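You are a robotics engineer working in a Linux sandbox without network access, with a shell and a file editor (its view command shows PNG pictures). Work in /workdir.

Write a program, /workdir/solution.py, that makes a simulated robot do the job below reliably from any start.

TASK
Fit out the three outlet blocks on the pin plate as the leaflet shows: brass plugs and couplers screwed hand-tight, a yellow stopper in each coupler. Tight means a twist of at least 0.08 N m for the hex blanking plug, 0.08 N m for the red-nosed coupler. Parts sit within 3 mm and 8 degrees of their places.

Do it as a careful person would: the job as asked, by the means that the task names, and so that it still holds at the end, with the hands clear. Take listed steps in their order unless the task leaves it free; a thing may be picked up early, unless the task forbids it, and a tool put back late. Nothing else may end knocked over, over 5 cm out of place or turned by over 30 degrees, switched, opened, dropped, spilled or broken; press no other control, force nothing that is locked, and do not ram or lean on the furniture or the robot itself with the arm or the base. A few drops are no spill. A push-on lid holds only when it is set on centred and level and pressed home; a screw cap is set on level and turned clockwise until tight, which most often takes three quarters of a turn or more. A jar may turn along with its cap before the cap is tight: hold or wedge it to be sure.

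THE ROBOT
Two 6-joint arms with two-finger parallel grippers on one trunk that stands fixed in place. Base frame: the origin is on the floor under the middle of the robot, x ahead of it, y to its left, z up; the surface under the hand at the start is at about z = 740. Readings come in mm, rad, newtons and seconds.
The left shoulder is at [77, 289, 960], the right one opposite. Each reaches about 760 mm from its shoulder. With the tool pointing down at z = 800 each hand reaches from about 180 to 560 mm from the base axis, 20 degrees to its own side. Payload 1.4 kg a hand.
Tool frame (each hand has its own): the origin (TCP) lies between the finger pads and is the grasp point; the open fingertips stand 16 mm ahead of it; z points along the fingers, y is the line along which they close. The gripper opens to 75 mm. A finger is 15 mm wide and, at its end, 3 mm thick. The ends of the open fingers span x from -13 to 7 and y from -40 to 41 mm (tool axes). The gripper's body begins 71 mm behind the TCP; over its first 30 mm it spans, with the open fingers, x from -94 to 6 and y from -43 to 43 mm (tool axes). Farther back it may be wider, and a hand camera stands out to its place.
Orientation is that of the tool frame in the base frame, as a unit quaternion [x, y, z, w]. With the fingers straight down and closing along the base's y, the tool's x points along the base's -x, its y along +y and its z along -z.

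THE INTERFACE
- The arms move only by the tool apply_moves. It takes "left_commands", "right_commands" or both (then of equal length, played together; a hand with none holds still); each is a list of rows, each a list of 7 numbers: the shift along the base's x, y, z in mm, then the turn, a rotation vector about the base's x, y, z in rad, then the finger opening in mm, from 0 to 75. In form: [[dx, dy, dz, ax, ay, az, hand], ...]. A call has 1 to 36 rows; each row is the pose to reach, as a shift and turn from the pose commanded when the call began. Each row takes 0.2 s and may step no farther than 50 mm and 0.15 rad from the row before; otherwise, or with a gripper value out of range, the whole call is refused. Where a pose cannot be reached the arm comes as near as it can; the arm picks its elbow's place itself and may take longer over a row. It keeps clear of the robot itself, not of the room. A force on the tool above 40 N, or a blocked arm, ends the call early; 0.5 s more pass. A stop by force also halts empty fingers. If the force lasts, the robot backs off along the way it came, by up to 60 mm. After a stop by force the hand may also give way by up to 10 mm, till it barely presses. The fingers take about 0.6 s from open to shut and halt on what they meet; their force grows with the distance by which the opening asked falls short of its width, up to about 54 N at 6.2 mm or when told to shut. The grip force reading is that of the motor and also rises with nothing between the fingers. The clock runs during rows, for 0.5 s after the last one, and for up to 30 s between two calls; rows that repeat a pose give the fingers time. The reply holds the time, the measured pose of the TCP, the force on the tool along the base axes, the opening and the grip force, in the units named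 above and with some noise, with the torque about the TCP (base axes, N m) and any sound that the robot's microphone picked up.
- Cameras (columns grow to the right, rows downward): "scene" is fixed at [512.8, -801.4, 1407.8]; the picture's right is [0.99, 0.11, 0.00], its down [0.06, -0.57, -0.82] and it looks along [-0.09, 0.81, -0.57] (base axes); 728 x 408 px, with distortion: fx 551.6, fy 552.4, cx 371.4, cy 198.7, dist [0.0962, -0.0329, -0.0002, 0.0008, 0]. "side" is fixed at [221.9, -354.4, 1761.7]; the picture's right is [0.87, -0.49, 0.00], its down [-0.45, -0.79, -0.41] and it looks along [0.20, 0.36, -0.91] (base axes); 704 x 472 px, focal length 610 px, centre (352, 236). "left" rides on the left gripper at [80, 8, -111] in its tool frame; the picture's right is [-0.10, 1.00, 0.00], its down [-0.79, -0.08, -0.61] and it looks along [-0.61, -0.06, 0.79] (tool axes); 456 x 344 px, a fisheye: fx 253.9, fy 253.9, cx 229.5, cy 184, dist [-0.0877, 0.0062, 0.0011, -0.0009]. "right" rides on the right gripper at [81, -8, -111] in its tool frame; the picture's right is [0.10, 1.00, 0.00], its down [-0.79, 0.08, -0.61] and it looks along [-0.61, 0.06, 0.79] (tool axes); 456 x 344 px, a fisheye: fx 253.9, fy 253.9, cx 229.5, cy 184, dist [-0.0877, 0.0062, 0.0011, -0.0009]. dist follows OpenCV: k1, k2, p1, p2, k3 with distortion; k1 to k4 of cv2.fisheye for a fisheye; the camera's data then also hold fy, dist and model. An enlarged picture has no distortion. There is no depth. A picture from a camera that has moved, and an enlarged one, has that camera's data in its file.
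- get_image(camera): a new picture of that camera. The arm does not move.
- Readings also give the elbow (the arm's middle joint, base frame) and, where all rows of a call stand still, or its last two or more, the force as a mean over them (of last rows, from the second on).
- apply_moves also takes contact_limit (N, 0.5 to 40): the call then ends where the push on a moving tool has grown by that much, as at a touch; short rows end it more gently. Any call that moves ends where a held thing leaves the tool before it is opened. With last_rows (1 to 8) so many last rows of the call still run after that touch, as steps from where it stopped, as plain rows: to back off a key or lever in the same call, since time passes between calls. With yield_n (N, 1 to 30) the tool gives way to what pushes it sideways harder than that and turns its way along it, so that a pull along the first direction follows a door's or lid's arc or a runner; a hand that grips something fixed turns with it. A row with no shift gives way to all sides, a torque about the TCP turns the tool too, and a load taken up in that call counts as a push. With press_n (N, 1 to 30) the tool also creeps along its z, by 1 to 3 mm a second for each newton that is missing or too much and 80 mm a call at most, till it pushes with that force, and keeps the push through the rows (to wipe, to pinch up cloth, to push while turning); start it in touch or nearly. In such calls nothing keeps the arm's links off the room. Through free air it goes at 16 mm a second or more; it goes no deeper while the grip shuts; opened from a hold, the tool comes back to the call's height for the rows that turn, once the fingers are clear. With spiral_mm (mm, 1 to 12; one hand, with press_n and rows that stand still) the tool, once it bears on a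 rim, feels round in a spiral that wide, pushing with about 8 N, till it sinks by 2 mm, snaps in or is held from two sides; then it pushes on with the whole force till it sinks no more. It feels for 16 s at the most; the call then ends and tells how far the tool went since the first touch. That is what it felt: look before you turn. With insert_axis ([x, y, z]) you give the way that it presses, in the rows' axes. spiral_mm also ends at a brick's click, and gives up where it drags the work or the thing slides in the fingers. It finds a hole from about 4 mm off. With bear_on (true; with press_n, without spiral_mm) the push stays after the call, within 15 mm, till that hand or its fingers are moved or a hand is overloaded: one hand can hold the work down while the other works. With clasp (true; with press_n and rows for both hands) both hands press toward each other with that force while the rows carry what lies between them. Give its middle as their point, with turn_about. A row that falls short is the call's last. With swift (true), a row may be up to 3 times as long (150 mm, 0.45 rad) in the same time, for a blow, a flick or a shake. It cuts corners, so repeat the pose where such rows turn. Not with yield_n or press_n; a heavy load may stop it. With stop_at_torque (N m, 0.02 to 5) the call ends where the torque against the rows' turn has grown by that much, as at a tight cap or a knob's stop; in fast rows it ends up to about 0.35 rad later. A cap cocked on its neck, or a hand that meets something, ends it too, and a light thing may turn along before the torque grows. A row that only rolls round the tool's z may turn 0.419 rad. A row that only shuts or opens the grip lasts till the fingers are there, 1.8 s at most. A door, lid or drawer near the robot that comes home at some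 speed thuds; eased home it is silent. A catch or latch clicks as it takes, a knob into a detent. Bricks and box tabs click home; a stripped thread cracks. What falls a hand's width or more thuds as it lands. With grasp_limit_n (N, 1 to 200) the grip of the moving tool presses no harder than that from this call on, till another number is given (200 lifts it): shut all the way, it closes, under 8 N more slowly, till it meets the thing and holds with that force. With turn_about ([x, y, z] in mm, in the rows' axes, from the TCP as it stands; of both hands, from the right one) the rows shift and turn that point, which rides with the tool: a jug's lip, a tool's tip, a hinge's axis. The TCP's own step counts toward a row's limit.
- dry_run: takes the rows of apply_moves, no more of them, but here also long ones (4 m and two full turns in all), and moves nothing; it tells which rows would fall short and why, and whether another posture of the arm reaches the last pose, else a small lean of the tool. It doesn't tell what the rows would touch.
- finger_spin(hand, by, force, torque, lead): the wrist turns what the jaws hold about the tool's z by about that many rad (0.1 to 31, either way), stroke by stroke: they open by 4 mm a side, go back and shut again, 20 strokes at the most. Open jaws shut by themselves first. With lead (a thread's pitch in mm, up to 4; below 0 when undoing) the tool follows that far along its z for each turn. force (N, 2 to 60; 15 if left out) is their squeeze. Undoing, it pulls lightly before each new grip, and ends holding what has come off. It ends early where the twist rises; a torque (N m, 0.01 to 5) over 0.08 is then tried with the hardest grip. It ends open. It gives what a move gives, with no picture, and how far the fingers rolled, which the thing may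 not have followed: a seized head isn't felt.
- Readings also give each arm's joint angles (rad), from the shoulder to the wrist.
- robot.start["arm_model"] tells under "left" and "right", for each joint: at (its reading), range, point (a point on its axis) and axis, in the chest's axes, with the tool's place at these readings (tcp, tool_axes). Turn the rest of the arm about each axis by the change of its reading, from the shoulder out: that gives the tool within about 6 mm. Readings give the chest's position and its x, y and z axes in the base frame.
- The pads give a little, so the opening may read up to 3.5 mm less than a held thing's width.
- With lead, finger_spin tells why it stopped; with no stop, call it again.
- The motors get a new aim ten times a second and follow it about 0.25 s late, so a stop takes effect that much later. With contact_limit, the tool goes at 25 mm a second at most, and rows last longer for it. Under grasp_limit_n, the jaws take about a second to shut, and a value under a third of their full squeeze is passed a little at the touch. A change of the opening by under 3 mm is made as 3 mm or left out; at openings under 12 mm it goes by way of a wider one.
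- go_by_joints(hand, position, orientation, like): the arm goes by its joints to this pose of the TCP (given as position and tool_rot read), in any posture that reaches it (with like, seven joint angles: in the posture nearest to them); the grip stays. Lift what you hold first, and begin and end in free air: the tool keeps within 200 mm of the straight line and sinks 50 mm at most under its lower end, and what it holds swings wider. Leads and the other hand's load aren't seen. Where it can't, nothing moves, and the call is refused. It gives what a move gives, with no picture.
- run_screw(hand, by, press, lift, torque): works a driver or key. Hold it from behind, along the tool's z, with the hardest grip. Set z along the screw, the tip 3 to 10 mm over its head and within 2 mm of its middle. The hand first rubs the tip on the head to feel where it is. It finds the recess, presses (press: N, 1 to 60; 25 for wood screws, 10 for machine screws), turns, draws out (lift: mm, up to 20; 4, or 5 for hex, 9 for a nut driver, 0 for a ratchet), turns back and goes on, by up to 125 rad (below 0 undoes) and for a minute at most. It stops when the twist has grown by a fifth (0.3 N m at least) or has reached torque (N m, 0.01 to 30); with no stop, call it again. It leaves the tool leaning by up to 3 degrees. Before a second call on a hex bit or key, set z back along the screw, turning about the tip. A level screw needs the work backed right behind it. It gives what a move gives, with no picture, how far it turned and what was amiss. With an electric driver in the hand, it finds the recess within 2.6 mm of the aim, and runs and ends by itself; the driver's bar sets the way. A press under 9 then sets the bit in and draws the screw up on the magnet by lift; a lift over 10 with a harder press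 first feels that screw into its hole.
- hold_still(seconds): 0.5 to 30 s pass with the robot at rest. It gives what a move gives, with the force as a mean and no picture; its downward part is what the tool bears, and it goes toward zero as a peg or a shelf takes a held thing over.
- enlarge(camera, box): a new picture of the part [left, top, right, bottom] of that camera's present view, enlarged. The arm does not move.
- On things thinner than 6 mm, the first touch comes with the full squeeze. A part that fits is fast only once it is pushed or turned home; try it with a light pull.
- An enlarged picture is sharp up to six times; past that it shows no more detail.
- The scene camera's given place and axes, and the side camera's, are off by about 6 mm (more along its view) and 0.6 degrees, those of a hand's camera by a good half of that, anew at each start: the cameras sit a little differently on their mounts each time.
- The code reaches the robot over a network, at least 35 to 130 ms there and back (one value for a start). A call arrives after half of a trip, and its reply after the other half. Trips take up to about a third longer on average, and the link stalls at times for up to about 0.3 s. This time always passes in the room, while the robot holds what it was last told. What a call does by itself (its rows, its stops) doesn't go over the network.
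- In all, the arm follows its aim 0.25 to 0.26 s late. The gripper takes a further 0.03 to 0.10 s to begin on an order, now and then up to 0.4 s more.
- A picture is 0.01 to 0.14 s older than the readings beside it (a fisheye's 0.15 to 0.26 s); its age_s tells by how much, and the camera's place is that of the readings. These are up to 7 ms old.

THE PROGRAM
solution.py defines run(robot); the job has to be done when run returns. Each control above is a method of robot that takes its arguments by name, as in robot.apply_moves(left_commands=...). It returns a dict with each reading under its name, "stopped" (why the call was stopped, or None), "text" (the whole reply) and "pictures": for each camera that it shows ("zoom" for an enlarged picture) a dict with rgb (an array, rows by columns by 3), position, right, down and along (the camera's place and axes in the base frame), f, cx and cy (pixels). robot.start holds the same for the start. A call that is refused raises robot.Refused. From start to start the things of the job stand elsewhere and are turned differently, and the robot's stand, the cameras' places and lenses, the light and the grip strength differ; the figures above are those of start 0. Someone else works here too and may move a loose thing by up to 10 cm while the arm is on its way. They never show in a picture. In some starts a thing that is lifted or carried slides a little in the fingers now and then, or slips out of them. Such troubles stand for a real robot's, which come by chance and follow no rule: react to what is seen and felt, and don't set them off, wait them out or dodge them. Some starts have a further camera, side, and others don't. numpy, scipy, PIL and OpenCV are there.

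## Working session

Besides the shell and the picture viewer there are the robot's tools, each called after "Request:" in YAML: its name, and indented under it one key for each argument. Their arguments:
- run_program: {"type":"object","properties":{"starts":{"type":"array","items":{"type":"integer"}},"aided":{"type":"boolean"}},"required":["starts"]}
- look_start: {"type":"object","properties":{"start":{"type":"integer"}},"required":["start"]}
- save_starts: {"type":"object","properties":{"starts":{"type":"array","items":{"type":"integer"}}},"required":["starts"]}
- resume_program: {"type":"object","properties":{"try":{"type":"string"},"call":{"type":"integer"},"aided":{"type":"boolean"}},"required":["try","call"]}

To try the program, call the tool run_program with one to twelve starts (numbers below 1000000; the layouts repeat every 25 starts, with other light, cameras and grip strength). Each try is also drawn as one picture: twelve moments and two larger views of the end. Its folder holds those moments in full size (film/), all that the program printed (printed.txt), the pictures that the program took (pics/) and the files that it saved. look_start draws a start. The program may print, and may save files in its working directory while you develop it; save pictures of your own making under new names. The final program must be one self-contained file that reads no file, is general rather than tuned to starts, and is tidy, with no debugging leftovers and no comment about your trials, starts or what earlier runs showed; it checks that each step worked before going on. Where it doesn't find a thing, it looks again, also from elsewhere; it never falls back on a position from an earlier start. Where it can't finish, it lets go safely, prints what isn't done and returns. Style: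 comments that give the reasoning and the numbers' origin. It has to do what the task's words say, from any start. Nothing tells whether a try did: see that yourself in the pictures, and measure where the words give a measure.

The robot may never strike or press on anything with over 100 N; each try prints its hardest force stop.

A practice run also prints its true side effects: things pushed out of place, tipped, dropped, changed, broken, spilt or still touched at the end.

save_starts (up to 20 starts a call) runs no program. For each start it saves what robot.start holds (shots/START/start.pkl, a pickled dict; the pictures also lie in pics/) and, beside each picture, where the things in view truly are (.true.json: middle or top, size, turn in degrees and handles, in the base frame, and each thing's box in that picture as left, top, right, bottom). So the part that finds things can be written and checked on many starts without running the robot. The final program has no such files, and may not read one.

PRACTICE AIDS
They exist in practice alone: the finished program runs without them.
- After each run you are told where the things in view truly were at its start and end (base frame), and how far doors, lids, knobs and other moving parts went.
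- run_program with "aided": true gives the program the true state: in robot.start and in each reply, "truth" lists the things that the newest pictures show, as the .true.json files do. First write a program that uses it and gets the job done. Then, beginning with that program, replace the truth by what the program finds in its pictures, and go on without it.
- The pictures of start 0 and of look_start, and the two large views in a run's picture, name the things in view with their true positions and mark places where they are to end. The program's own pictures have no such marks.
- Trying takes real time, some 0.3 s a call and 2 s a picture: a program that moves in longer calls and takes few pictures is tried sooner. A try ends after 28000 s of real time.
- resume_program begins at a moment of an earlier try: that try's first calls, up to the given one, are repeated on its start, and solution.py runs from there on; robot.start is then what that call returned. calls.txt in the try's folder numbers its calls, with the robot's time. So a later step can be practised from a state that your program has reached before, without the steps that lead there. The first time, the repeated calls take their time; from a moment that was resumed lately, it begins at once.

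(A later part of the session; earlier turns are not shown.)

```bash
cd /workdir && cat dev/src/35_shapes* dev/src/37_finding* dev/src/40_arm*
```

```text
# ---------------------------------------------------------------- the kinds of things
# A thing's frame has its origin in the middle of the underside and z up as it is fitted. The sizes were measured in
# enlarged pictures.

RED_STEP = np.array([-0.1, 1.0, 0.8])  # in shade, from the red plastic to wood, green, metal or the dark fingers


class Turned:
    """A turned part. Rows of `profile` hold a height, a radius and the tint from there on, from the bottom's middle
    to the top's; `flats` (height from, height to, width) mills a hexagon on it.

    `tint` is the colour that gives it away, `anchor` the height of that, and `sure` the likeness (see `likeness`) that
    tells it from other things. It is gripped at the height `pinch` with `squeeze` N and weighs `weight` N. Let go at a
    tilt of up to `steady`, about half of that at which it tips over, it settles.
    """

    def __init__(self, name, profile, tint, anchor, sure, pinch, squeeze, weight, steady, flats=(0, 0, 0)):
        self.name, self.tint, self.anchor, self.sure, self.flats = name, tint, anchor * Z, sure, flats
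        self.pinch, self.squeeze, self.weight, self.steady = pinch * Z, squeeze, weight, steady
        heights, radii, tints = np.array(profile, float).T
        self.length, self.radius = heights.max(), radii.max()
        self.width, self.centre = flats[2] or 2 * self.radius, self.length / 2 * Z
        self.size = np.hypot(self.length / 2, self.radius)
        self.core = np.linspace(self.radius, self.length - self.radius, 5)[:, None] * Z
        self.section = np.zeros((int(10 * self.length) + 21, int(10 * self.radius) + 11), np.uint8)  # 0.1 mm a pixel
        cv2.fillPoly(self.section, [np.round(10 * np.c_[radii, heights + 1]).astype(np.int32)], 1)
        self.section = cv2.erode(self.section, np.ones((5, 5), np.uint8))

        angles = round_about(48)
        mesh = np.minimum(radii[:, None], self.milled(heights[:, None], angles))[..., None] * ring(angles)
        mesh += heights[:, None, None] * Z
        around, up = np.roll(mesh, -1, 1) - mesh, np.diff(mesh, axis=0)
        normals = unit(np.cross(around[:-1] + around[1:], up))
        tints = np.broadcast_to(tints[:-1, None, None], normals.shape)
        # Every edge of the mesh: a point, its direction, and the normals, tints and inward ways of its two faces.
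        rings = [mesh[1:-1] + around[1:-1] / 2, unit(around[1:-1]), normals[:-1], normals[1:],
                 tints[:-1], tints[1:], -unit(up[:-1]), unit(up[1:])]
        rows, marks = [np.concatenate(rings, -1).reshape(-1, 24)], []
        for i, span in enumerate(distance(up[:, 0])):
            count = int(span / 1.2) if heights[i] != heights[i + 1] else 0
            for share in (np.arange(count) + 0.5) / max(count, 1):
                rows.append(np.concatenate([mesh[i] + share * up[i], unit(up[i]), np.roll(normals[i], 1, 0), normals[i],
                                            tints[i], tints[i], -unit(np.roll(around[i], 1, 0)), unit(around[i])], -1))
            count = round(span / 3.5)
            for share in (np.arange(count) + 0.5) / max(count, 1):
                marks.append(np.concatenate([mesh[i] + share * up[i], normals[i], tints[i, :, :1]], -1)[1::3])
        self.mesh = np.concatenate(rows).reshape(-1, 8, 3).transpose(1, 0, 2)
        self.skin = np.concatenate(marks)
        self.hull = np.concatenate([mesh[1:-1, ::4].reshape(-1, 3), self.skin[:, :3]])

    def milled(self, heights, angles):
        low, high, width = self.flats
        return np.where((low < heights) & (heights <= high), width / 2 / np.cos(wrap(angles, np.pi / 3)), np.inf)

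    def hides(self, points, eye):
        ray = points[:, None] + unit(eye - points)[:, None] * np.geomspace(0.5, 30, 12)[:, None]
        radii, heights = distance(ray[..., :2]), ray[..., 2]
        solid = sample(self.section, 10 * np.stack([radii, heights + 1], -1), cv2.INTER_NEAREST, cv2.BORDER_CONSTANT)
        return ((solid > 0) & (radii < self.milled(heights, heading(ray)) - 0.2)).any(1)

    def outline(self, eye):
        points, along, normal_a, normal_b, tint_a, tint_b, into_a, into_b = self.mesh
        a, b = (normal_a * (eye - points)).sum(1) > 0, (normal_b * (eye - points)).sum(1) > 0
        red_a, red_b = tint_a[:, 0] == RED, tint_b[:, 0] == RED
        # A bend shows as a change of light or of what is mirrored, but hardly on the dark red plastic.
        bend = ~red_a & ~red_b & ((normal_a * normal_b).sum(1) < 0.85)
        shown = np.flatnonzero((a != b) | (a & b & (bend | (tint_a[:, 0] != tint_b[:, 0]))))
        shown = shown[~self.hides(points[shown], eye)]
        from_a = (a & ~(b & red_b))[shown, None]
        return np.c_[points[shown], along[shown], -np.where(from_a, into_a[shown], into_b[shown]),
                     np.where(from_a, red_a[shown, None], red_b[shown, None]) * RED_STEP]

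    def marks(self, eye):
        """Points of the surface that show from `eye`, and their tints."""
        facing = (self.skin[:, 3:6] * unit(eye - self.skin[:, :3])).sum(1)
        skin = self.skin[facing > np.where(self.skin[:, 6] == BLUE, 0.75, 0.25)]  # at a slant the thread's glint hides the blue
        skin = skin[~self.hides(skin[:, :3], eye)]
        return skin[:, :3], skin[:, 6].astype(int)

    def postures(self, count):
        """The turns in which it can rest: upright, on its head, and lying in `count` directions."""
        standing = rot(np.arange(0, 60, 15 if self.flats[2] else 60)[:, None] * DEG * Z)
        return [*standing, *(standing @ rot(np.pi * X)), *(rot(round_about(count)[:, None] * Z) @ rot(np.pi / 2 * Y))]


PLUG = Turned("plug", [(0, 0, BRASS), (0, 6.65, BRASS), (1.1, 8.17, BRASS), (3.1, 8.17, BLUE), (7, 8.17, BRASS),
                       (10.4, 8.17, BRASS), (10.41, 9.25, BRASS), (11.3, 11, BRASS), (21, 11, BRASS), (22, 9.25, BRASS),
                       (22, 0, BRASS)], flats=(10.4, 22, 19),
              tint=BRASS, anchor=12, sure=0.23, pinch=18, squeeze=25, weight=0.4, steady=15 * DEG)
COUPLER = Turned("coupler", [(24, 0, STEEL), (24, 3.5, STEEL), (0, 3.5, STEEL), (0, 7.4, STEEL), (1, 7.88, STEEL),
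                             (9.3, 7.88, STEEL), (10.1, 9.27, STEEL), (20.2, 9.27, STEEL), (21.5, 8.63, STEEL),
                             (24.3, 8.63, STEEL), (24.3, 9.93, STEEL), (46.9, 9.93, RED), (49, 9.85, RED), (50.2, 9.07, RED),
                             (50.2, 6.25, RED), (46.9, 5.9, STEEL), (26, 5.9, STEEL), (26, 0, STEEL)],
                 tint=RED, anchor=49, sure=0.25, pinch=36, squeeze=60, weight=0.6, steady=4 * DEG)
STOPPER = Turned("stopper", [(0, 0, YELLOW), (0, 4.9, YELLOW), (0.55, 5.5, YELLOW), (8, 5.5, YELLOW), (8, 9, YELLOW),
                             (18, 9, YELLOW), (19, 8, YELLOW), (19, 0, YELLOW)],
                 tint=YELLOW, anchor=13, sure=0.42, pinch=16.5, squeeze=20, weight=0.0, steady=10 * DEG)


class Block:
    """An outlet block: its inlet points to -x."""

    HALF, HEIGHT = np.array([38.5, 25.64]), 26.0
    PORTS = np.array([[-20.1, 0, HEIGHT], [20.1, 0, HEIGHT]])
    HOLES = lattice([-31.75, 31.75], [-19.08, 19.08], [HEIGHT])
    name, tint, width, length, radius, size = "block", BLUE, 2 * HALF[1], HEIGHT, HALF[1], 56
    sure, squeeze, weight, steady = 0.45, 60, 2.6, 3 * DEG
    core = lattice(np.arange(-42, 20, 10), [0], [13])
    anchor, centre, pinch = np.array([-61.0, 0, 16]), np.array([-12.0, 0, 13]), np.array([-3.0, 0, 11])

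    def __init__(self):
        self.collar = ring(round_about(16)) @ rot(np.pi / 2 * Y).T
        self.hull = np.concatenate([lattice(np.linspace(-1, 1, 9), np.linspace(-1, 1, 7), [0, 1]) * [*self.HALF, self.HEIGHT],
                                    *(11 * self.collar + [x, 0, 13] for x in (-50, -62.5))])

    def outline(self, eye):
        """The chamfers mirror one thing or another, so only the holes' far sides and the far edges are used."""
        (x, y), top = self.HALF, self.HEIGHT
        rows = [circle_edges(hole, 2.5, 16, METAL - HOLLOW) for hole in self.HOLES]
        for port in self.PORTS:
            bore = circle_edges(port - 1.1 * Z, 7.77, 40, METAL - HOLLOW)
            rows.append(bore[bore[:, 6:9] @ unit(eye - port) < 0.6])
        box = slab_edges((-x, x, -y, y), top - 0.5, top - 0.5, eye, 2, np.zeros(3))
        rows.append(box[((eye - box[:, :3]) * box[:, 6:9]).sum(1) < -3])
        return np.concatenate(rows)

    def marks(self, eye):
        collar = 10 * self.collar[self.collar @ unit(eye - self.anchor) > 0.1] + [-61, 0, 13]
        top = lattice([-22, 0, 22], [-18, 18], [self.HEIGHT])
        return np.r_[collar, top], np.r_[[BLUE] * len(collar), [STEEL] * len(top)].astype(int)

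    def postures(self, count):
        return list(rot(round_about(count)[:, None] * Z))


BLOCK = Block()
KINDS = (BLOCK, PLUG, COUPLER, STOPPER)  # in the leaflet's order


# ---------------------------------------------------------------- finding things

COARSE, FINE = 1.5, 3.0  # pixels per mm at which things are sought and judged
TINT_WEIGHTS = np.array([0.10, 0.10, 0.15, 0.15, 0.15])


def template(patch, kind, T):
    """What a thing at T should show in a patch: for each point its cue (see `cues`), its pixel and its weight."""
    seen_from = inv(patch.eye) @ T
    eye = inv(seen_from)[:3, 3]
    pixels, normals = across(patch, moved_edges(seen_from, kind.outline(eye)))
    ways = np.round(heading(normals) * WAYS / np.pi).astype(int) % WAYS
    points, tints = kind.marks(eye)
    marks = patch.pixels(apply(seen_from, points))
    edge_weights, mark_weights = patch.sees(pixels), patch.sees(marks)
    edge_weights = edge_weights / max(edge_weights.sum(), 0.6 * len(pixels))
    mark_weights = mark_weights * (TINT_WEIGHTS / np.maximum(np.bincount(tints, mark_weights, 5), 5))[tints]
    return np.r_[ways, WAYS + tints], np.r_[pixels, marks], np.r_[edge_weights, mark_weights].astype(np.float32)


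def cues(patch, slack):
    """Maps of edges and tints. A tint that is missing counts against a thing."""
    tints = [cv2.GaussianBlur(cv2.dilate(tint, None, iterations=slack), (0, 0), 0.7) for tint in patch.tints()]
    return np.concatenate([patch.streaks(slack), 2 * np.array(tints) - 1 - (np.arange(5) <= BRASS)[:, None, None]], dtype=np.float32)


def slide(picture, kind, guesses, reach):
    """Slides the template of each guessed pose over the picture by up to `reach` mm. Gives (score, pose), best first."""
    centres = np.array([apply(T, kind.centre) for T in guesses])
    patch = picture.facing(centres.mean(0), distance(centres, centres.mean(0)).max() + kind.size + reach + 4, COARSE)
    steps = int(reach * COARSE)
    windows = np.lib.stride_tricks.sliding_window_view(cues(patch, 1), (2 * steps + 1,) * 2, (1, 2))
    results = []
    for T, centre in zip(guesses, centres):
        cue, pixels, weights = template(patch, kind, T)
        u, v = np.clip(np.round(pixels).astype(int) - steps, 0, windows.shape[1] - 1).T
        scores = np.tensordot(weights, windows[cue, v, u], 1)
        shift = np.array(np.unravel_index(scores.argmax(), scores.shape)[::-1]) - steps
        results.append((scores.max(), shifted(T, patch.eye[:3, :2] @ shift / patch.scale(centre))))
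    return sorted(results, key=lambda result: -result[0])


def likeness(picture, kind, T):
    """How well a thing at T explains the picture."""
    patch = picture.facing(apply(T, kind.centre), kind.size + 3, FINE)
    cue, pixels, weights = template(patch, kind, T)
    u, v = np.clip(np.round(pixels).astype(int), 0, patch.size - 1).T
    return float(weights @ cues(patch, 1)[cue, v, u])


def refine(picture, kind, T, shifts, turns):
    """Fits the edges of a thing near T. It may shift by about these vectors and turn by these about its centre."""
    shifts, turns = np.array(shifts) @ T[:3, :3], np.array(turns) @ T[:3, :3]
    freedom = np.r_[np.c_[shifts, 0 * shifts], np.c_[np.cross(kind.centre, turns), turns]].T
    patch = picture.facing(apply(T, kind.centre), kind.size + 8, 4)
    return Fit([patch], kind.outline, T, freedom, (6, 4, 3, 3)).pose


def track(picture, kind, T, reach, turns):
    """The best template within `reach` mm of T and about three times these turns from it."""
    for share in (2, 1):
        vectors = share * lattice(*[(0, -1, 1)] * len(turns)) @ np.array(turns)
        T = slide(picture, kind, [turned(T, vector, apply(T, kind.centre)) for vector in vectors], reach)[0][1]
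        reach = 3
    return T


def settle(kind, T, sight):
    """Moves a thing along the line of sight, which is where a picture leaves it in doubt, till it rests on the bench."""
    slides = np.arange(-24, 24, 0.4)
    points = apply(T, kind.hull) + slides[:, None, None] * sight
    gaps = (points[..., 2] - ground(points, 3.5)).min(1)
    return shifted(T, slides[(gaps ** 2 + (slides / 4) ** 2).argmin()] * sight)


def downhill(kind, T):
    """The way down a step of the bench that a long thing at T may lean over, else zero."""
    ways = ring(round_about(16))
    heights = ground(apply(T, kind.centre) + 0.8 * kind.size * ways)
    return unit((heights.mean() - heights) @ ways) * (np.ptp(heights) > 4 and kind.size > max(20, kind.length * abs(T[2, 2])))


def follow_up(picture, kind, T, reach):
    """The likeness and the pose of a thing that rests on the bench within `reach` mm of T, and turned much like it."""
    sight = unit(apply(T, kind.centre) - picture.eye[:3, 3])
    leaning = bool(0.1 < abs(T[2, 2]) < 0.99)  # then at any angle; else it is level
    tilt = 0.06 if leaning else 0.025
    T = track(picture, kind, T, reach, [1.2 / kind.size * Z] + leaning * [0.05 * unit(np.cross(Z, T[:3, 2]))])
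    T = settle(kind, refine(picture, kind, T, [X, Y, Z, 8 * sight], [tilt * X, tilt * Y, 0.1 * Z]), sight)
    T = refine(picture, kind, T, [X, Y, Z], [tilt * X / 2, tilt * Y / 2, 0.05 * Z])
    return likeness(picture, kind, T), T


def follow_in(picture, kind, T):
    """The likeness and the pose of a thing that stands on the upright through T, a little higher or lower."""
    sight = unit(apply(T, kind.centre) - picture.eye[:3, 3])
    found = refine(picture, kind, track(picture, kind, T, 6, [1.2 / kind.size * Z]), [X, Y, Z], [0.02 * X, 0.02 * Y, 0.1 * Z])
    off = apply(found, kind.centre) - apply(T, kind.centre)
    return likeness(picture, kind, found), shifted(found, -sight * (off[:2] @ sight[:2]) / (sight[:2] @ sight[:2]))


def identify(picture, kind, pixel):
    """The likeness and the pose of the best thing of this kind whose anchor shows near a pixel."""
    sight, level = picture.rays(pixel), ground(picture.at_height(pixel, BOARD_TOP + 10))

    def resting(R):
        return placed(R, kind.anchor, picture.at_height(pixel, level - ((kind.hull - kind.anchor) @ R[2]).min()))

    guesses = [resting(R) for R in kind.postures(12 * round(kind.size / 8))]
    for T in guesses[:]:
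        down = downhill(kind, T)
        if down.any():
            guesses += [resting(rot(np.cross(Z, down) * tilt) @ T[:3, :3]) for tilt in (15 * DEG, 29 * DEG)]
    tried, results = [], []
< truncated lines 256-270 >
...point."""
    pixel = picture.project(point)
    if kind is not PLUG:  # whose brass is the colour of wood
        patch = picture.facing(point, kind.size + 12, FINE)
        tinted = cv2.GaussianBlur(patch.tints()[kind.tint] * patch.clear, (0, 0), 4 * FINE)
        if tinted.max() < 0.04:
            return -1, None
        pixel = picture.project(patch.at_height(peaks(tinted, 0)[0], point[2]))
    return identify(picture, kind, pixel)


# ---------------------------------------------------------------- an arm

OPEN, EMPTY = 75.0, 5.0  # the fingers' openings: the widest, and one at which they hold nothing
PINCH = np.array([0.0, 0, 11])  # things are gripped 5 mm from the fingertips, as most of them lie low
# A finger's sections from tip to root: z, x from, x to, thickness (tool axes).
FINGER = np.array([[16, -6, 6.3, 3], [-10, -30, 6.3, 7], [-33, -51, 6.3, 15], [-44, -66, 6.3, 19], [-54, -95, 6.3, 22],
                   [-71, -95, 6.3, 22]])
BODY = lattice([-94, 7], [-45, 45], [-60, -101])


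def finger_points(opening, side, grow=0.0):
    return np.array([[x, side * (opening / 2 + y), z + grow] for z, x0, x1, thick in FINGER
                     for x in (x0 - grow, x1 + grow) for y in (-grow, thick + grow)])


def fingertip_edges(opening):
    """The fingertips' outline as the hand camera sees it: the pad's slant and end, the tip and the back."""
    rows = []
    for side in (-1, 1):
        corners = np.array([[-21, 0, -1.6], [-6, 0, 14.4], [5.8, 0, 14.4], [5.8, 1.2, 14.4], [6.2, 1.6, 14.9],
                            [6.2, 2.7, 14.9], [6.3, 3.25, 12.4], [6.3, 6.6, -7.6]])
        corners = (corners + opening / 2 * Y) * [1, side, 1]
        for i, outwards, spacing in ((0, -side * Y, 1.5), (1, -side * Y, 1), (2, Z + X, 0.25), (4, Z + X, 0.25),
                                     (6, side * Y, 1.2)):
            rows.append(line_edges(corners[i], corners[i + 1], outwards, spacing))
    return np.concatenate(rows)


def with_midpoints(points):
    """A convex body's corners and points between them, since a fisheye bends its edges."""
    return ((points[:, None] + points[None]) / 2).reshape(-1, 3)


def grown(kind, by):
    return kind.hull + by * unit(kind.hull - kind.centre)


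class Arm:
    """Moves one arm in the board's frame.

    The readings are the motors'. A Kalman filter, fed by the hand camera's pictures of the bench, keeps what
    separates them from the truth: an offset per joint, the place of the arm's foot, and a rest that belongs to
    the present posture and fades as the arm moves on.
    """

    DOUBT = np.r_[np.array([2, 3, 4, 4, 3, 3]) * DEG, 30, 30, 20, 0.7 * DEG, 0.7 * DEG, 3 * DEG]
    REST = np.r_[1.0, 1.0, 0.7, 0.25 * DEG, 0.25 * DEG, 0.2 * DEG]
    FRICTION = np.array([0.15, 0.60, 0.35, 0.30, 0.30, 0.35]) * DEG  # it leaves each joint this far behind its aim
    STIFFNESS = np.array([80, 80, 80, 10, 10, 10])  # N m for each rad that a joint is short of its aim

    def __init__(self, robot, hand):
        self.robot, self.hand, self.side = robot, hand, SIDE[hand]
        self.q = None
        self.read(robot.start)
        self.lens = robot.start["pictures"][hand]
        axes = Rotation.from_matrix(np.c_[self.lens["right"], self.lens["down"], self.lens["along"]]).as_matrix()
        self.mount = inv(forward(self.side, self.q)) @ pose(axes, self.lens["position"])
        self.foot = np.eye(4)
        self.errors = np.zeros(18)
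        self.doubt = np.diag(np.r_[self.DOUBT, self.REST] ** 2)
        self.aim, self.grip = self.q.copy(), OPEN
        self.bias, self.way = np.zeros(6), np.zeros(6)
        self.lost_aim = False
        self.cargo, self.held = None, None  # the kind of thing in the fingers, and its pose in the tool's frame

    # ---- where it is

    def read(self, reply):
        last = self.q
        turn = Rotation.from_quat(reply[self.hand + "_tool_rot"]).as_matrix()
        self.q = inverse(self.side, pose(turn, reply[self.hand + "_position"]))
        self.opening = reply[self.hand + "_grip_width"]
        self.reply = reply  #D
        if last is not None:
            kept = np.exp(-np.abs(self.q - last).sum() / 0.8 - 0.03)
            fade = np.r_[np.ones(12), np.full(6, kept)]
            self.errors *= fade
            self.doubt = self.doubt * np.outer(fade, fade) + np.diag(np.r_[np.zeros(12), (1 - kept ** 2) * self.REST ** 2])

    def shaken(self):
        """Contact takes up the play in the joints, by millimetres that no reading shows."""
        self.doubt[12:, 12:] += np.diag((2.5 * self.REST) ** 2)

    def mounting(self, errors):
        pivot = pose(p=shoulder(self.side))
        return self.foot @ pivot @ step(errors[6:12]) @ inv(pivot)

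    def tool_at(self, q, errors=None):
        errors = self.errors if errors is None else errors
        return self.mounting(errors) @ forward(self.side, q + errors[:6]) @ step(errors[12:])

    @property
    def tool(self):
        return self.tool_at(self.q)

    def joints_for(self, T):
        return inverse(self.side, inv(self.mounting(self.errors)) @ T @ inv(step(self.errors[12:]))) - self.errors[:6]

    # ---- looking

    def picture(self):
        return Picture(self.robot.get_image(camera=self.hand)["pictures"][self.hand], self.tool @ self.mount)

    def enlarged(self, point, radius):
        """An enlarged picture of a ball round a point."""
        wide = Picture(self.lens, self.tool @ self.mount)
        centre = wide.project(point)
        if not wide.sees(centre):
            raise Trouble("a place to be looked at is out of view")
        half = max(radius * wide.scale(point), 38)  # a smaller box would be enlarged beyond sharpness
        box = np.r_[np.maximum(centre - half, 0), np.minimum(centre + half, wide.size)].round().astype(int).tolist()
        return Picture(self.robot.enlarge(camera=self.hand, box=box)["pictures"]["zoom"], wide.eye)

    def masked(self, picture):
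        for body in (BODY, finger_points(self.opening, 1, 2), finger_points(self.opening, -1, 2)):
            picture.hide(apply(inv(self.mount), with_midpoints(body)))
        return picture

    def locate(self, pictures, outline=bench_edges):
        """Corrects the tool's pose, and the pictures' with it, by known edges in them."""
        eye = self.tool @ self.mount
        J = slopes(lambda errors: gap(eye, self.tool_at(self.q, errors) @ self.mount), self.errors, np.full(18, 1e-4))[1]
        # The bench is fitted in the expected camera's frame, so its motion there is the camera's, reversed.
        for picture in pictures:
            picture.eye = np.eye(4)
            if self.cargo:
                picture.hide(apply(inv(self.mount) @ self.held, grown(self.cargo, 1.5)))

        def attempt(doubt):
            prior = J @ doubt @ J.T
            pixels = 3 * np.sqrt(np.trace(prior[:3, :3]) + 200 ** 2 * np.trace(prior[3:, 3:])) * pictures[0].focal[0] / 200
            reaches = [reach for reach in (30, 24, 18, 10) if reach < 1.3 * pixels] + [6, 4, 3]
            return doubt, prior, Fit(pictures, lambda point: moved_edges(inv(eye), outline(apply(eye, point))), np.eye(4),
                                     np.linalg.cholesky(prior), reaches)

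        doubt, prior, fit = attempt(self.doubt)
        if fit.share < 0.6:
            # In a posture unlike all earlier ones the arm can be much farther off than the filter thinks.
            bolder = attempt(self.doubt + np.diag(np.r_[self.DOUBT / 4, self.REST] ** 2))
            if bolder[2].count > 1.2 * fit.count:
                log('      bolder', fit.count, fit.share)  #D
                doubt, prior, fit = bolder
        good = fit.share > 0.4 and fit.count * fit.share > 16
        before = self.tool  #D
        if good:
            gain = doubt @ J.T @ np.linalg.inv(prior)
            self.errors = self.errors + gain @ gap(fit.pose, np.eye(4))
            self.doubt = doubt - gain @ (prior - fit.spread) @ gain.T + np.diag(np.r_[np.zeros(12), self.REST / 6] ** 2)
        for picture in pictures:
            picture.eye = self.tool @ self.mount
        log('      locate', self.hand, good, fit.count, fit.share, 'surprise', fit.surprise, 'moved', apply(self.tool, PINCH) - apply(before, PINCH))  #D
        keep('locate', self, pictures[0], ok=good)  #D
        return good

    def find_fingers(self):
        """Corrects the camera's place on the hand by where the open fingertips show."""
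        mount = self.mount
        for picture, doubt, reaches in ((self.picture(), 4, (16, 12, 8, 5, 3, 2)),
                                        (self.enlarged(apply(self.tool, 5 * Z), 55), 1, (5, 3, 3))):
            picture.eye = mount
            fit = Fit([picture], lambda _: fingertip_edges(self.opening), np.eye(4), doubt * np.eye(6)[:, :3], reaches)
            log('  fingers', fit.count, fit.share, fit.pose[:3, 3])  #D
            if fit.share < 0.5:
                return False
            mount = inv(fit.pose) @ mount
        self.mount = mount
        return True

    def find_board(self):
        picture = self.masked(self.picture())
        eyes = [inv(board) @ picture.eye for board in board_guesses(picture)]
        picture.eye = np.eye(4)
        # A camera that is 6 degrees off still looks at the board, so the doubt is a turn about it as well as a shift.
        fits = [(Fit([picture], lambda point: moved_edges(inv(eye), bench_edges(apply(eye, point))), np.eye(4),
                     np.diag(np.r_[20, 20, 20, np.full(3, 4 * DEG)]), (30, 24, 18, 12, 8, 5, 3, 3)), eye) for eye in eyes]
        log('  board', [(fit.count, round(fit.share, 2)) for fit, eye in fits])  #D
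        fits = [(fit, eye) for fit, eye in fits if fit.count >= 120 and fit.share > 0.5]
        if not fits:
            return False
        fit, eye = max(fits, key=lambda pair: pair[0].count)
        # First the foot is set so that the tool is roughly right; the filter then shares out what is left.
        tool, read = eye @ inv(self.mount @ fit.pose), forward(self.side, self.q)
        turn = rot(heading((tool[:3, :3] @ read[:3, :3].T)[:, 0]) * Z)
        self.foot = pose(turn, (tool[:3, 3] - turn @ read[:3, 3]) * [1, 1, 0])
        self.errors, self.doubt = np.zeros(18), np.diag(np.r_[self.DOUBT, self.REST] ** 2)
        for _ in range(4):
            now = self.tool
            J = slopes(lambda errors: gap(now, self.tool_at(self.q, errors)), self.errors, np.full(18, 1e-4))[1]
            gain = self.doubt @ J.T @ np.linalg.inv(J @ self.doubt @ J.T)
            self.errors = gain @ (gap(now, tool) + J @ self.errors)
        self.doubt = self.doubt - 0.995 * gain @ J @ self.doubt
        return self.locate([picture])

    # ---- moving

    def strain(self, q, force, point):
        """How far the aims must lead the joints for a point of the tool to exert a force."""
        J = slopes(lambda q: apply(self.tool_at(q), point), q, np.full(6, 1e-4))[1]
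        return J.T @ force / 1000 / self.STIFFNESS

    def send(self, aims, **options):
        """Plays joint aims as rows. Gives whether they ran to their end; a stop that was not asked for is trouble."""
        steps = [self.aim]
        for aim in np.clip(aims, JOINT_LOW - 0.04, JOINT_HIGH + 0.04):
            x = gap(forward(self.side, steps[-1]), forward(self.side, aim))
            count = int(max(distance(x[:3]) / 46, distance(x[3:]) / 0.14)) + 1
            steps += list(np.linspace(steps[-1], aim, count + 1)[1:])
        for first in range(1, len(steps), 36):
            start = forward(self.side, self.aim)
            rows = [[*(T[:3, 3] - start[:3, 3]), *rotvec(T[:3, :3] @ start[:3, :3].T), self.grip]
                    for T in forward(self.side, np.array(steps[first:first + 36]))]
            reply = self.robot.apply_moves(**{self.hand + "_commands": np.round(rows, 5).tolist()}, **options)
            self.read(reply)
            self.aim = steps[first:first + 36][-1]
            heard(self, reply)  #D
            if reply["stopped"] is not None or "out of reach" in reply["text"]:
                self.aim, self.lost_aim = self.q.copy(), True
                if "stop_at_torque" not in options or reply["stopped"] is None:
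                    raise Trouble(f"the arm stopped: {reply['stopped'] or 'out of reach'}")
                return False
        return True

    def follow(self, path, force=0 * Z, rest=2, **options):
        """Runs through joint angles, each joint led by what friction and load keep it behind, and by what makes
        the held thing's underside exert a force."""
        aims, last = [], self.q
        for q in path:
            self.way = np.where(np.abs(q - last) > 0.02 * DEG, np.sign(q - last), self.way)
            aims.append(q + self.bias + self.way * self.FRICTION)
            if self.cargo:
                aims[-1] += self.strain(q, force + self.cargo.weight * Z, self.held[:3, 3])
            last = q
        return self.send(aims + aims[-1:] * rest, **options)

    def paced(self, path_at, speed):
        """Samples a path of joint angles over 0..1 into rows, easing in and out. Speed is in mm a row."""
        shares = np.linspace(0, 1, 25)
        poses = forward(self.side, np.array([path_at(share) for share in shares]))
        gaps = np.array([gap(a, b) for a, b in zip(poses, poses[1:])])
        lengths = np.r_[0, np.cumsum(np.maximum(distance(gaps[:, :3]), 330 * distance(gaps[:, 3:])) + 1e-6)]
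        t = np.linspace(0, 1, int(np.ceil(1.3 * lengths[-1] / speed)) + 2)[1:]
        eased = t - 0.3 * np.sin(2 * np.pi * t) / (2 * np.pi)
        return [path_at(share) for share in np.interp(eased * lengths[-1], lengths, shares)]

    def sweep(self, path_at, speed=34):
        """A long move through free air. What it leaves over tells how the aims are off."""
        self.follow(self.paced(path_at, speed))
        short = path_at(1) - self.q
        if self.lost_aim:
            self.aim, self.lost_aim = self.aim - short, False
        elif np.abs(short).max() < 2 * DEG:
            self.bias += 0.2 * short
        log('      swept', self.hand, 'q', np.degrees(self.q).round(), 'short', np.degrees(short), 't', self.reply['time_s'])  #D

    def swing(self, q):
        start = self.q
        self.sweep(lambda share: start + share * (q - start))

    def line(self, *poses, speed=15):
        """Goes straight from pose to pose."""
        poses = (self.tool, *poses)

        def path_at(share):
            leg = min(int(share * (len(poses) - 1)), len(poses) - 2)
            return self.joints_for(blend(poses[leg], poses[leg + 1], share * (len(poses) - 1) - leg))
        self.follow(self.paced(path_at, speed))

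    def bear(self, q, force):
        """Aims at joint angles such that the held thing's underside exerts a force there."""
        aim = q + self.bias + self.strain(q, force + self.cargo.weight * Z, self.held[:3, 3])
        self.send([*np.linspace(self.aim, aim, 4)[1:], aim])

    def set_grip(self, opening, force=200):
        self.grip = opening
        self.send([self.aim] * 2, grasp_limit_n=force)
```

```bash
cd /workdir && sed -n 105,139p dev/src/37_finding.py; cat dev/src/45_scene* dev/src/50_planning*
```

```text
    """The likeness and the pose of the best thing of this kind whose anchor shows near a pixel."""
    sight, level = picture.rays(pixel), ground(picture.at_height(pixel, BOARD_TOP + 10))

    def resting(R):
        return placed(R, kind.anchor, picture.at_height(pixel, level - ((kind.hull - kind.anchor) @ R[2]).min()))

    guesses = [resting(R) for R in kind.postures(12 * round(kind.size / 8))]
    for T in guesses[:]:
        down = downhill(kind, T)
        if down.any():
            guesses += [resting(rot(np.cross(Z, down) * tilt) @ T[:3, :3]) for tilt in (15 * DEG, 29 * DEG)]
    tried, results = [], []
    for score, T in (ranking := slide(picture, kind, guesses, 11)):
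        if len(tried) < 5 and score > ranking[0][0] - 0.15 and all(distance(T[:3, :3].ravel(), R.ravel()) > 0.3 for R in tried):
            tried.append(T[:3, :3])
            results.append(follow_up(picture, kind, T, 4))
    return max(results, key=lambda result: result[0])


def peaks(strength, least):
    """The pixels of a map's summits, the highest first."""
    v, u = np.nonzero((strength == cv2.dilate(strength, np.ones((15, 15)))) & (strength > least))
    return np.c_[u, v][np.argsort(-strength[v, u])]


def recognise(picture, kind, point):
    """The likeness and the pose of the best thing of this kind that has some part near a point."""
    pixel = picture.project(point)
    if kind is not PLUG:  # whose brass is the colour of wood
        patch = picture.facing(point, kind.size + 12, FINE)
        tinted = cv2.GaussianBlur(patch.tints()[kind.tint] * patch.clear, (0, 0), 4 * FINE)
        if tinted.max() < 0.04:
            return -1, None
        pixel = picture.project(patch.at_height(peaks(tinted, 0)[0], point[2]))
    return identify(picture, kind, pixel)


# ---------------------------------------------------------------- the scene and its dangers

# The robot's deck juts out over the table's edge: its front, underside and top in the base frame.
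DECK_FRONT, DECK_LOW, DECK_TOP = 168.0, 798.0, 852.0
# The leaflet on its easel: half its width, its height, and how far it leans back for each mm of that.
LEAFLET_HALF, LEAFLET_HEIGHT, LEAFLET_SLANT = 210.0, 265.0, np.tan(35 * DEG)
WORK_AREA = (-215, 215, -420, 420)  # the board and a hand's width round it


class Thing:
    def __init__(self, kind, T, likeness, fitted=False):
        self.kind, self.pose, self.likeness, self.fitted = kind, T, likeness, fitted

    @property
    def centre(self):
        return apply(self.pose, self.kind.centre)

    def outline(self, eye):
        return moved_edges(self.pose, self.kind.outline(apply(inv(self.pose), eye)))

    def covers(self, eye, points, margin):
        """Whether the lines of sight to points run through the box round it."""
        eye, points = apply(inv(self.pose), eye), apply(inv(self.pose), points)
        box = np.array([self.kind.hull.min(0) - margin, self.kind.hull.max(0) + margin])
        crossings = (box - eye) / (points - eye + 1e-9)[..., None, :]
        return np.maximum(crossings.min(-2).max(-1), 0) < np.minimum(crossings.max(-2).min(-1), 1)

    def overlaps(self, other):
        cores = apply(self.pose, self.kind.core)[:, None], apply(other.pose, other.kind.core)
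        return distance(*cores).min() < 0.75 * (self.kind.radius + other.kind.radius)


class Scene:
    def __init__(self):
        self.things = []
        self.base = np.eye(4)  # the robot's base in the board's frame
        # Till it is seen, the leaflet is taken to stand all along the far side of the work area.
        self.leaflet, self.leaflet_half = pose(p=(WORK_AREA[1] - 15, 0, TABLE_TOP)), np.inf

    def add(self, thing):
        """Of two things in one place, the likelier one is kept."""
        rivals = [other for other in self.things if other.overlaps(thing)]
        if all(not other.fitted and other.likeness < thing.likeness for other in rivals) or thing.fitted:
            self.things = [other for other in self.things if other.fitted or other not in rivals] + [thing]

    def loose(self, kind):
        return [thing for thing in self.things if thing.kind is kind and not thing.fitted]

    def missing(self):
        return [kind for kind in KINDS if sum(thing.kind is kind for thing in self.things) < len(SEATS)]

    def landmarks(self, eye, stack=()):
        """The edges that tell an arm its place: those of a stack of things, else of the bench and the seated blocks."""
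        parts = []
        for owner in stack or [None, *(thing for thing in self.things if thing.fitted and thing.kind is BLOCK)]:
            rows = owner.outline(eye) if owner else bench_edges(eye)
            for thing in self.things:
                if thing is not owner:
                    rows = rows[~thing.covers(eye, rows[:, :3], 2.5)]
            parts.append(rows)
        return np.concatenate(parts)

    def behind_deck(self, eyes, points):
        a, b = (np.asarray(p) @ self.base[:3, :3] - self.base[:3, 3] @ self.base[:3, :3] for p in (eyes, points))
        share = np.clip((a[..., 2] - DECK_TOP) / np.maximum(a[..., 2] - b[..., 2], 1), 0, 1)
        return a[..., 0] + share * (b[..., 0] - a[..., 0]) < DECK_FRONT + 4

    def above(self, tools, height):
        """Tool poses drawn back from the bench. They keep to the pads' plane, and veer from the deck where it is near."""
        nearness = ramp(apply(inv(self.base), tools[..., :3, 3])[..., :1], DECK_FRONT + 80, DECK_FRONT + 40)
        way, closing = height * Z + 0.8 * nearness * max(height - 12, 0) * self.base[:3, 0], tools[..., :3, 1]
        return shifted(tools, way - closing * (way * closing).sum(-1, keepdims=True))

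    def find_leaflet(self, pictures):
        """Finds the leaflet's lower edge: paper above it, wood before it."""
        x, y, yaw = lattice(np.arange(170, 330, 4), np.arange(-200, 201, 20), np.arange(-15, 16, 1.5) * DEG).T
        feet = pose(rot(yaw[:, None] * Z), np.c_[x, y, TABLE_TOP + 0 * x])
        edge = np.linspace(-LEAFLET_HALF, LEAFLET_HALF, 21)[:, None] * Y
        scores = np.zeros(len(feet))
        for picture in pictures:
            paper = ramp(picture.shades[..., 0] - picture.shades[..., 2], 0.6, 0.4)
            above, before = (picture.project(apply(feet, edge + offset)) for offset in ([4, 0, 6], [-7, 0, 0]))
            scores += ((sample(paper, above) - sample(paper, before) - 0.3) * picture.sees(above) * picture.sees(before)).sum(1)
        log('  leaflet', scores.max(), feet[scores.argmax()][:3, 3], np.degrees(yaw[scores.argmax()]))  #D
        if scores.max() > 8:
            self.leaflet, self.leaflet_half = feet[scores.argmax()], LEAFLET_HALF + 20


def hand_points(shut, wide):
    """Points on the hand, as its fingers move between two openings, each with the room that it needs.

    The fingertips are placed by sight and may come near; farther back, errors grow.
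    """
    points = []
    for z in (16, 8, 0, -10, -21, -33, -44, -54):
        x0, x1, thick = (np.interp(-z, -FINGER[:, 0], FINGER[:, i]) for i in (1, 2, 3))
        section = np.r_[lattice(np.linspace(x0, x1, int((x1 - x0) / 15) + 2), [wide / 2 + thick], [z]),
                        lattice([x0, x1], [shut / 2], [z])]
        points += [np.c_[section * [1, side, 1], np.full(len(section), (16 - z) / 15)] for side in (-1, 1)]
    half = max(45, wide / 2 + 22)
    points += [lattice(np.linspace(-95, 7, 8), [-half, half], [-71, -101], [6]),
               lattice([-95, 7], np.linspace(-half, half, 7)[1:-1], [-71, -101], [6])]
    points += [lattice([x], [-22, 0, 22], [z], [6]) for x, z in ((102, -123), (89.5, -107), (72, -121), (85, -138))]  # camera
    points += [lattice([25, 42, 58], [-10, 10], [-115], [6]), lattice([-44], [0], [-130, -166, -240], [45])]  # bracket, wrist
    return np.concatenate(points)


class Relief:
    """The heights of the bench and of what stands about, to rate poses of the hand by.

    Things `without` are left out; those `underfoot` count as bench, which the fingertips may all but touch.
    """

    CELL, CORNER, SHAPE = 2, np.array([-280, -560]), (380, 560)
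    REACHES = np.array([0, 2, 4, 8, 12, 16, 24, 34, 50, 70, 96], np.float32)
    PLACES = np.concatenate([np.indices(SHAPE).transpose(1, 2, 0) * CELL + CORNER, np.zeros(SHAPE + (1,))], -1)
    GROUND = ground(PLACES).astype(np.float32)

    def __init__(self, scene, without=(), underfoot=()):
        self.scene = scene
        x, y, _ = apply(inv(scene.leaflet), self.PLACES).transpose(2, 0, 1)
        heights = (TABLE_TOP + np.minimum(x / LEAFLET_SLANT, LEAFLET_HEIGHT)) * (x > 0) * (np.abs(y) < scene.leaflet_half)
        # Nothing is sought beyond the work area, so things of a hand's height are taken to stand there.
        heights = np.maximum(heights, (TABLE_TOP + 120) * (np.abs(self.PLACES[..., 1]) > WORK_AREA[3] + 60)).astype(np.float32)
        floor = self.GROUND.copy()
        for thing in scene.things:
            if thing not in without:
                hull, target = apply(thing.pose, thing.kind.hull), floor if thing in underfoot else heights
                outline = cv2.convexHull(np.c_[self.cells(hull)[::-1]].astype(np.int32))
                np.maximum(target, cv2.fillConvexPoly(np.zeros_like(target), outline, hull[:, 2].max()), out=target)
        self.floor = np.max([self.spread(floor, reach) - 2 * reach for reach in (0, 2, 4)], 0)  # steps get a steep skirt
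        levels = [heights]
        for growth in np.diff(self.REACHES):
            levels.append(self.spread(levels[-1], growth))
        self.levels = np.stack(levels, -1)

    def spread(self, heights, reach):
        return cv2.dilate(heights, cv2.getStructuringElement(cv2.MORPH_ELLIPSE, (2 * int(reach / self.CELL) + 1,) * 2))

    def cells(self, points):
        return tuple(np.clip((points[..., i] - self.CORNER[i]) / self.CELL + 0.5, 0, self.SHAPE[i] - 1).astype(int) for i in (0, 1))

    def room(self, points):
        """How far points are from what stands about, sideways or upwards."""
        return np.minimum(points[..., 2:].astype(np.float32) - self.levels[self.cells(points)], self.REACHES).max(-1)

    def deck_room(self, tools, body):
        x, z = ((inv(self.scene.base) @ tools)[:, ::2, :] @ np.c_[body[:, :3], np.ones(len(body))].T).transpose(1, 0, 2)
        return (np.maximum(x - DECK_FRONT, np.maximum(z - DECK_TOP, DECK_LOW - z)) - body[:, 3]).min(1)

    def danger(self, tools, body):
        """For each tool pose: about 1 where the points of `body` have little room to spare, and 20 where they strike."""
        dangers = np.zeros(len(tools))
        for first in range(0, len(tools), 1000):
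            points = apply(tools[first:first + 1000], body[:, :3])
            floor = (points[..., 2] - self.floor[self.cells(points)] - body[:, 3]).min(1)
            room = np.minimum((self.room(points) - body[:, 3]).min(1), self.deck_room(tools[first:first + 1000], body))
            dangers[first:first + 1000] = 1.5 * np.exp(np.minimum(-floor / 1.5, 20)) + 12 * np.exp(-room / 3)
        return dangers


# ---------------------------------------------------------------- planning
# The hand cannot stand a lying part up in its port in one go, and not every port is in reach of the arm that can
# pick it. So a thing may be put down and gripped anew. Costs are on the scale of `Relief.danger`.

HOVER = 70  # the height from which a place is looked at and approached
HOPELESS = 25
STROKE = 8  # of the 24 spins: two flats of a hexagon
SPINS = pose(rot(round_about(24)[:, None] * Z))


class Slot:
    """Where a thing belongs: its pose there is `home`, and on its way down it first touches `depth` higher."""

    # The thread is 7.5 mm long, the stopper's stem 8; the pins stand 9 mm above the seat.
    PLACES = {BLOCK: (0 * Z, 9), PLUG: (BLOCK.PORTS[0] - 7.5 * Z, 7.5), COUPLER: (BLOCK.PORTS[1] - 7.5 * Z, 7.5),
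              STOPPER: (BLOCK.PORTS[1] + (COUPLER.length - 7.5 - 8) * Z, 8)}

    def __init__(self, kind, seat):
        place, self.depth = self.PLACES[kind]
        self.kind, self.seat, self.home = kind, seat, seat @ pose(p=place)
        self.mouth = self.home[:3, 3] + self.depth * Z
        self.threaded = kind in (PLUG, COUPLER)
        self.bearers = {BLOCK: (), STOPPER: (BLOCK, COUPLER)}.get(kind, (BLOCK,))
        self.thing = None  # what has been put in
        self.driven, self.done = False, False  # whether that has been screwed or pressed home, and seen to be there

    def __str__(self):
        return f"the {self.kind.name} of the {('right', 'middle', 'left')[1 + int(np.sign(self.seat[1, 3]))]} outlet"

    def stack(self, scene):
        """The fitted things on which this one is to sit."""
        return [thing for thing in scene.things
                if thing.fitted and thing.kind in self.bearers and abs(thing.pose[1, 3] - self.seat[1, 3]) < BLOCK.radius]


def grips(kind):
    """The poses in the tool's frame in which a thing can be held: by its sides at any lean, or by its ends."""
    leaning = tool_turn(0, round_about(72)).transpose(0, 2, 1)
    if kind is BLOCK:
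        leaning = leaning[leaning[:, 2, 2] < -0.4]
        return placed(np.r_[leaning, leaning @ rot(np.pi * Z)], kind.pinch, PINCH)
    # Fingers that come from its underside take it 5 mm sooner, for a part on its head has its grip right on the bench.
    sideways = placed(leaning @ rot(np.pi / 2 * Z), kind.pinch, PINCH) @ pose(p=np.outer(2.5 * (1 + leaning[:, 2, 2]), Z))
    # A long part that lies by a step of the bench may leave room for the fingers only lower down.
    lower = [sideways[np.abs(leaning[:, 2, 2]) < 0.8][::2] @ pose(p=by * Z) for by in np.arange(11, kind.pinch[2] - 10, 11)]
    return np.concatenate([sideways, *lower, placed(rot(np.outer([-1, 1], np.pi / 2 * X)), kind.centre, PINCH)])


def grip_width(kind, held):
    return np.where(np.abs(held[..., 1, 2]) > 0.7, kind.length, kind.width)


def grip_opening(kind, held):
    """9 mm to spare on each side is twice what the hand misses its place by."""
    return np.minimum(grip_width(kind, held) + 18, OPEN)


def squared(kind, T):
    """A resting thing's pose without the noise in its tilt; for a lying part, rolled so that its y axis is level."""
    axis = T[:3, 2]
    if abs(axis[2]) > 0.99:
        return turned(T, np.cross(axis, np.sign(axis[2]) * Z), apply(T, kind.centre))
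    if kind is BLOCK or abs(axis[2]) > 0.8:
        return T
    level = unit(np.cross(Z, axis))
    return pose(np.c_[np.cross(level, axis), level, axis], T[:3, 3])


def grounded(kind, R, spot):
    """The pose in which a thing with the turn R touches the bench, its centre over a spot."""
    return placed(R, kind.centre, spot - ((kind.hull - kind.centre) @ R[2]).min() * Z)


def levelled(kind, T):
    """The pose into which a thing drops when it is let go at T, on level ground."""
    centre, axis = apply(T, kind.centre), T[:3, 2]
    to = np.sign(axis[2]) * Z if abs(axis[2]) > 0.8 else unit(axis * [1, 1, 0])
    return grounded(kind, rot(np.cross(axis, to)) @ T[:3, :3], np.r_[centre[:2], ground(centre)])


def rate(arm, relief, kind, poses, helds):
    """The costs and the tool's poses for holding a thing at each of `poses` in each of the ways `helds`."""
    tools = poses[..., None, :, :] @ inv(helds)
    costs = np.full(tools.shape[:-2], np.inf)
    for width in np.unique(grip_width(kind, helds)):
        alike = grip_width(kind, helds) == width
        open_to = np.nonzero(alike & (tools[..., 2, 2] < -0.4) & (np.abs(tools[..., 2, 1]) < 0.6))
        low = tools[open_to]
        high = relief.scene.above(low, HOVER)
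        joints = np.array([arm.joints_for(low), arm.joints_for(high)])
        able = joint_room(joints).min(0) > 0
        open_to, low, high, joints = tuple(i[able] for i in open_to), low[able], high[able], joints[:, able]
        body = hand_points(width, grip_opening(kind, helds[alike][0]))
        deck = np.minimum(relief.deck_room(relief.scene.above(low, HOVER / 3), body),
                          relief.deck_room(high, hand_points(width, OPEN)))
        unseen = relief.scene.behind_deck((high @ arm.mount)[:, :3, 3], low[:, :3, 3] - 10 * relief.scene.base[:3, 0])
        # Besides danger: joints near their limits, a stretched and shaky arm, a strong lean, and above all a cant.
        costs[open_to] = (relief.danger(low, body) + 12 * np.exp(-deck / 3) + 6 * unseen
                          + 4.5 * np.exp(-joint_room(joints).min(0) / 0.06) + 2 * ramp(joints[..., 2].min(0), 0.9, 0.5)
                          + 0.4 * low[:, 2, 0] ** 2 + 10 * low[:, 2, 1] ** 2 + 0.5 * (width != kind.width))
    return costs, tools


class Plan:
    """The cheapest ways into a slot, by either arm and over any rests on the bench."""

    REGRIP = 2.5

    def __init__(self, scene, arms, slot):
        self.scene, self.slot, self.kind = scene, slot, slot.kind
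        self.grips, self.spins = grips(self.kind), SPINS[:1] if self.kind is BLOCK else SPINS
        self.relief, self.slot_relief = Relief(scene), Relief(scene, without=[slot.thing], underfoot=slot.stack(scene))
        postures = self.kind.postures(12)
        self.rests = np.array([grounded(self.kind, R, spot) for spot in self.spots() for R in postures[:1] + postures[-12:]])
        axes = self.grips[:, :3, 2]
        tilts = np.arccos(np.clip(axes @ axes.T, -1, 1))
        pinches = apply(inv(self.grips), PINCH[None])[:, 0]
        alike = (distance(pinches[:, None], pinches) < 2) & (self.grips[:, None, 1, 1] * self.grips[:, 1, 1] > -0.5)
        tilting = np.where(alike & (tilts < 1.05 * self.kind.steady), (tilts / self.kind.steady) ** 2, np.inf)

        # Value iteration: `to_go` is what is left to pay for a thing at each rest, `in_hand` for one in each grip.
        taking = {arm: rate(arm, self.relief, self.kind, self.rests[:, None] @ self.spins, self.grips)[0].min(1) for arm in arms}
        leaving = {arm: (taking[arm][:, None] + tilting).min(2) + self.REGRIP for arm in arms}
        fitting = {arm: self.rate_fitting(arm, self.grips)[0].min(0) for arm in arms}
        self.to_go = np.full(len(self.rests), np.inf)
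        for _ in range(5):
            self.in_hand = {arm: np.minimum(fitting[arm], (leaving[arm] + self.to_go[:, None]).min(0)) for arm in arms}
            self.to_go = np.min([(taking[arm] + self.in_hand[arm]).min(1) for arm in arms], 0)

    def spots(self):
        """Level places on the board and the rack, well away from other things and from each other."""
        places = lattice(np.arange(-126, 127, 14), np.arange(-300, 301, 14), [0])
        places[:, 2] = ground(places)
        under = places[:, None] + np.outer([0.5, 1], (self.kind.size + 6) * ring(round_about(12))).reshape(-1, 3)
        room = np.minimum(self.relief.room(places), 70)
        good = (ground(under, -4) == places[:, 2:]).all(1) & (room >= min(self.kind.size + 20, 70)) & (places[:, 2] < PLATE_TOP)
        spots = []
        for place in places[good][np.argsort(distance(places[good, :2]) - 3 * room[good])]:
            if all(distance(place, spot) > 55 for spot in spots):
                spots.append(place)
        return spots

    def rate_fitting(self, arm, helds):
        costs, tools = rate(arm, self.slot_relief, self.kind, self.slot.home @ self.spins, helds)
        # At a lean of about 0.3 rad the camera sees both the part's foot and the place it goes to.
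        costs += ((np.arctan2(-tools[..., 2, 0], -tools[..., 2, 2]) - 0.3) / 0.35) ** 4
        if self.slot.threaded:
            costs = np.max([np.roll(costs, turn, 0) for turn in range(STROKE + 1)], 0)
        return costs, tools

    def pick(self, thing, arms, near=None):
        """The cost, the arm, the tool's pose and the grip for taking a thing; if possible with the tool turned as `near`."""
        T, relief = squared(self.kind, thing.pose), Relief(self.scene, without=[thing])
        if self.kind is BLOCK:
            # Pads that meet it askew roll it level with themselves.
            rolls = np.arange(-3, 4) * 10 * DEG
            poses, askew = np.array([turned(T, roll * T[:3, 0], apply(T, BLOCK.pinch)) for roll in rolls]), (rolls / 0.2) ** 2
        else:
            poses, askew = T @ SPINS, (wrap(round_about(24), np.pi / 3) / 0.5) ** 2 * (self.kind is PLUG and abs(T[2, 2]) > 0.8)
        options = []
        for arm in arms:
            costs, tools = rate(arm, relief, self.kind, poses, self.grips)
            costs += askew[:, None] + self.in_hand[arm]
            change = 0 if near is None else np.minimum(distance(tools[..., :3, :3], near[:3, :3]).sum(-1) / 3, 1)
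            best = np.unravel_index((costs + change).argmin(), costs.shape)
            options.append((costs[best], arm, tools[best], self.grips[best[1]]))
        return min(options, key=lambda option: option[0])

    def retake(self, arms):
        """The arm, the grip and the pose at which strokes begin, for a part that is in the slot already."""
        helds = self.grips[:72]
        costs = np.array([self.rate_fitting(arm, helds)[0] for arm in arms])
        if costs.min() > HOPELESS:
            raise Trouble(f"there is no room to grip {self.slot}")
        arm, spin, grip = np.unravel_index(costs.argmin(), costs.shape)
        return arms[arm], helds[grip], self.slot.home @ self.spins[spin]

    def release(self, arm, may_fit=True):
        """For the thing that an arm holds: the cost, the tool's pose at letting go, and whether that is in the slot."""
        tilts = np.linspace(-1, 1, 5)
        helds = np.array([turned(arm.held, tilt * self.kind.steady * Y, PINCH) for tilt in tilts])
        costs, tools = rate(arm, self.relief, self.kind, self.rests[:, None] @ self.spins, helds)
        costs += tilts ** 2 + self.REGRIP + np.minimum(self.to_go, HOPELESS)[:, None, None]
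        best = np.unravel_index(costs.argmin(), costs.shape)
        centre = apply(self.rests[best[0]], self.kind.centre)
        rest = grounded(self.kind, (tools[best] @ arm.held)[:3, :3], np.r_[centre[:2], ground(centre)])
        fit_costs, fit_tools = self.rate_fitting(arm, arm.held[None])
        if may_fit and fit_costs.min() < costs[best]:
            return fit_costs.min(), fit_tools[fit_costs.argmin(), 0], True
        return costs[best], rest @ inv(arm.held), False
```

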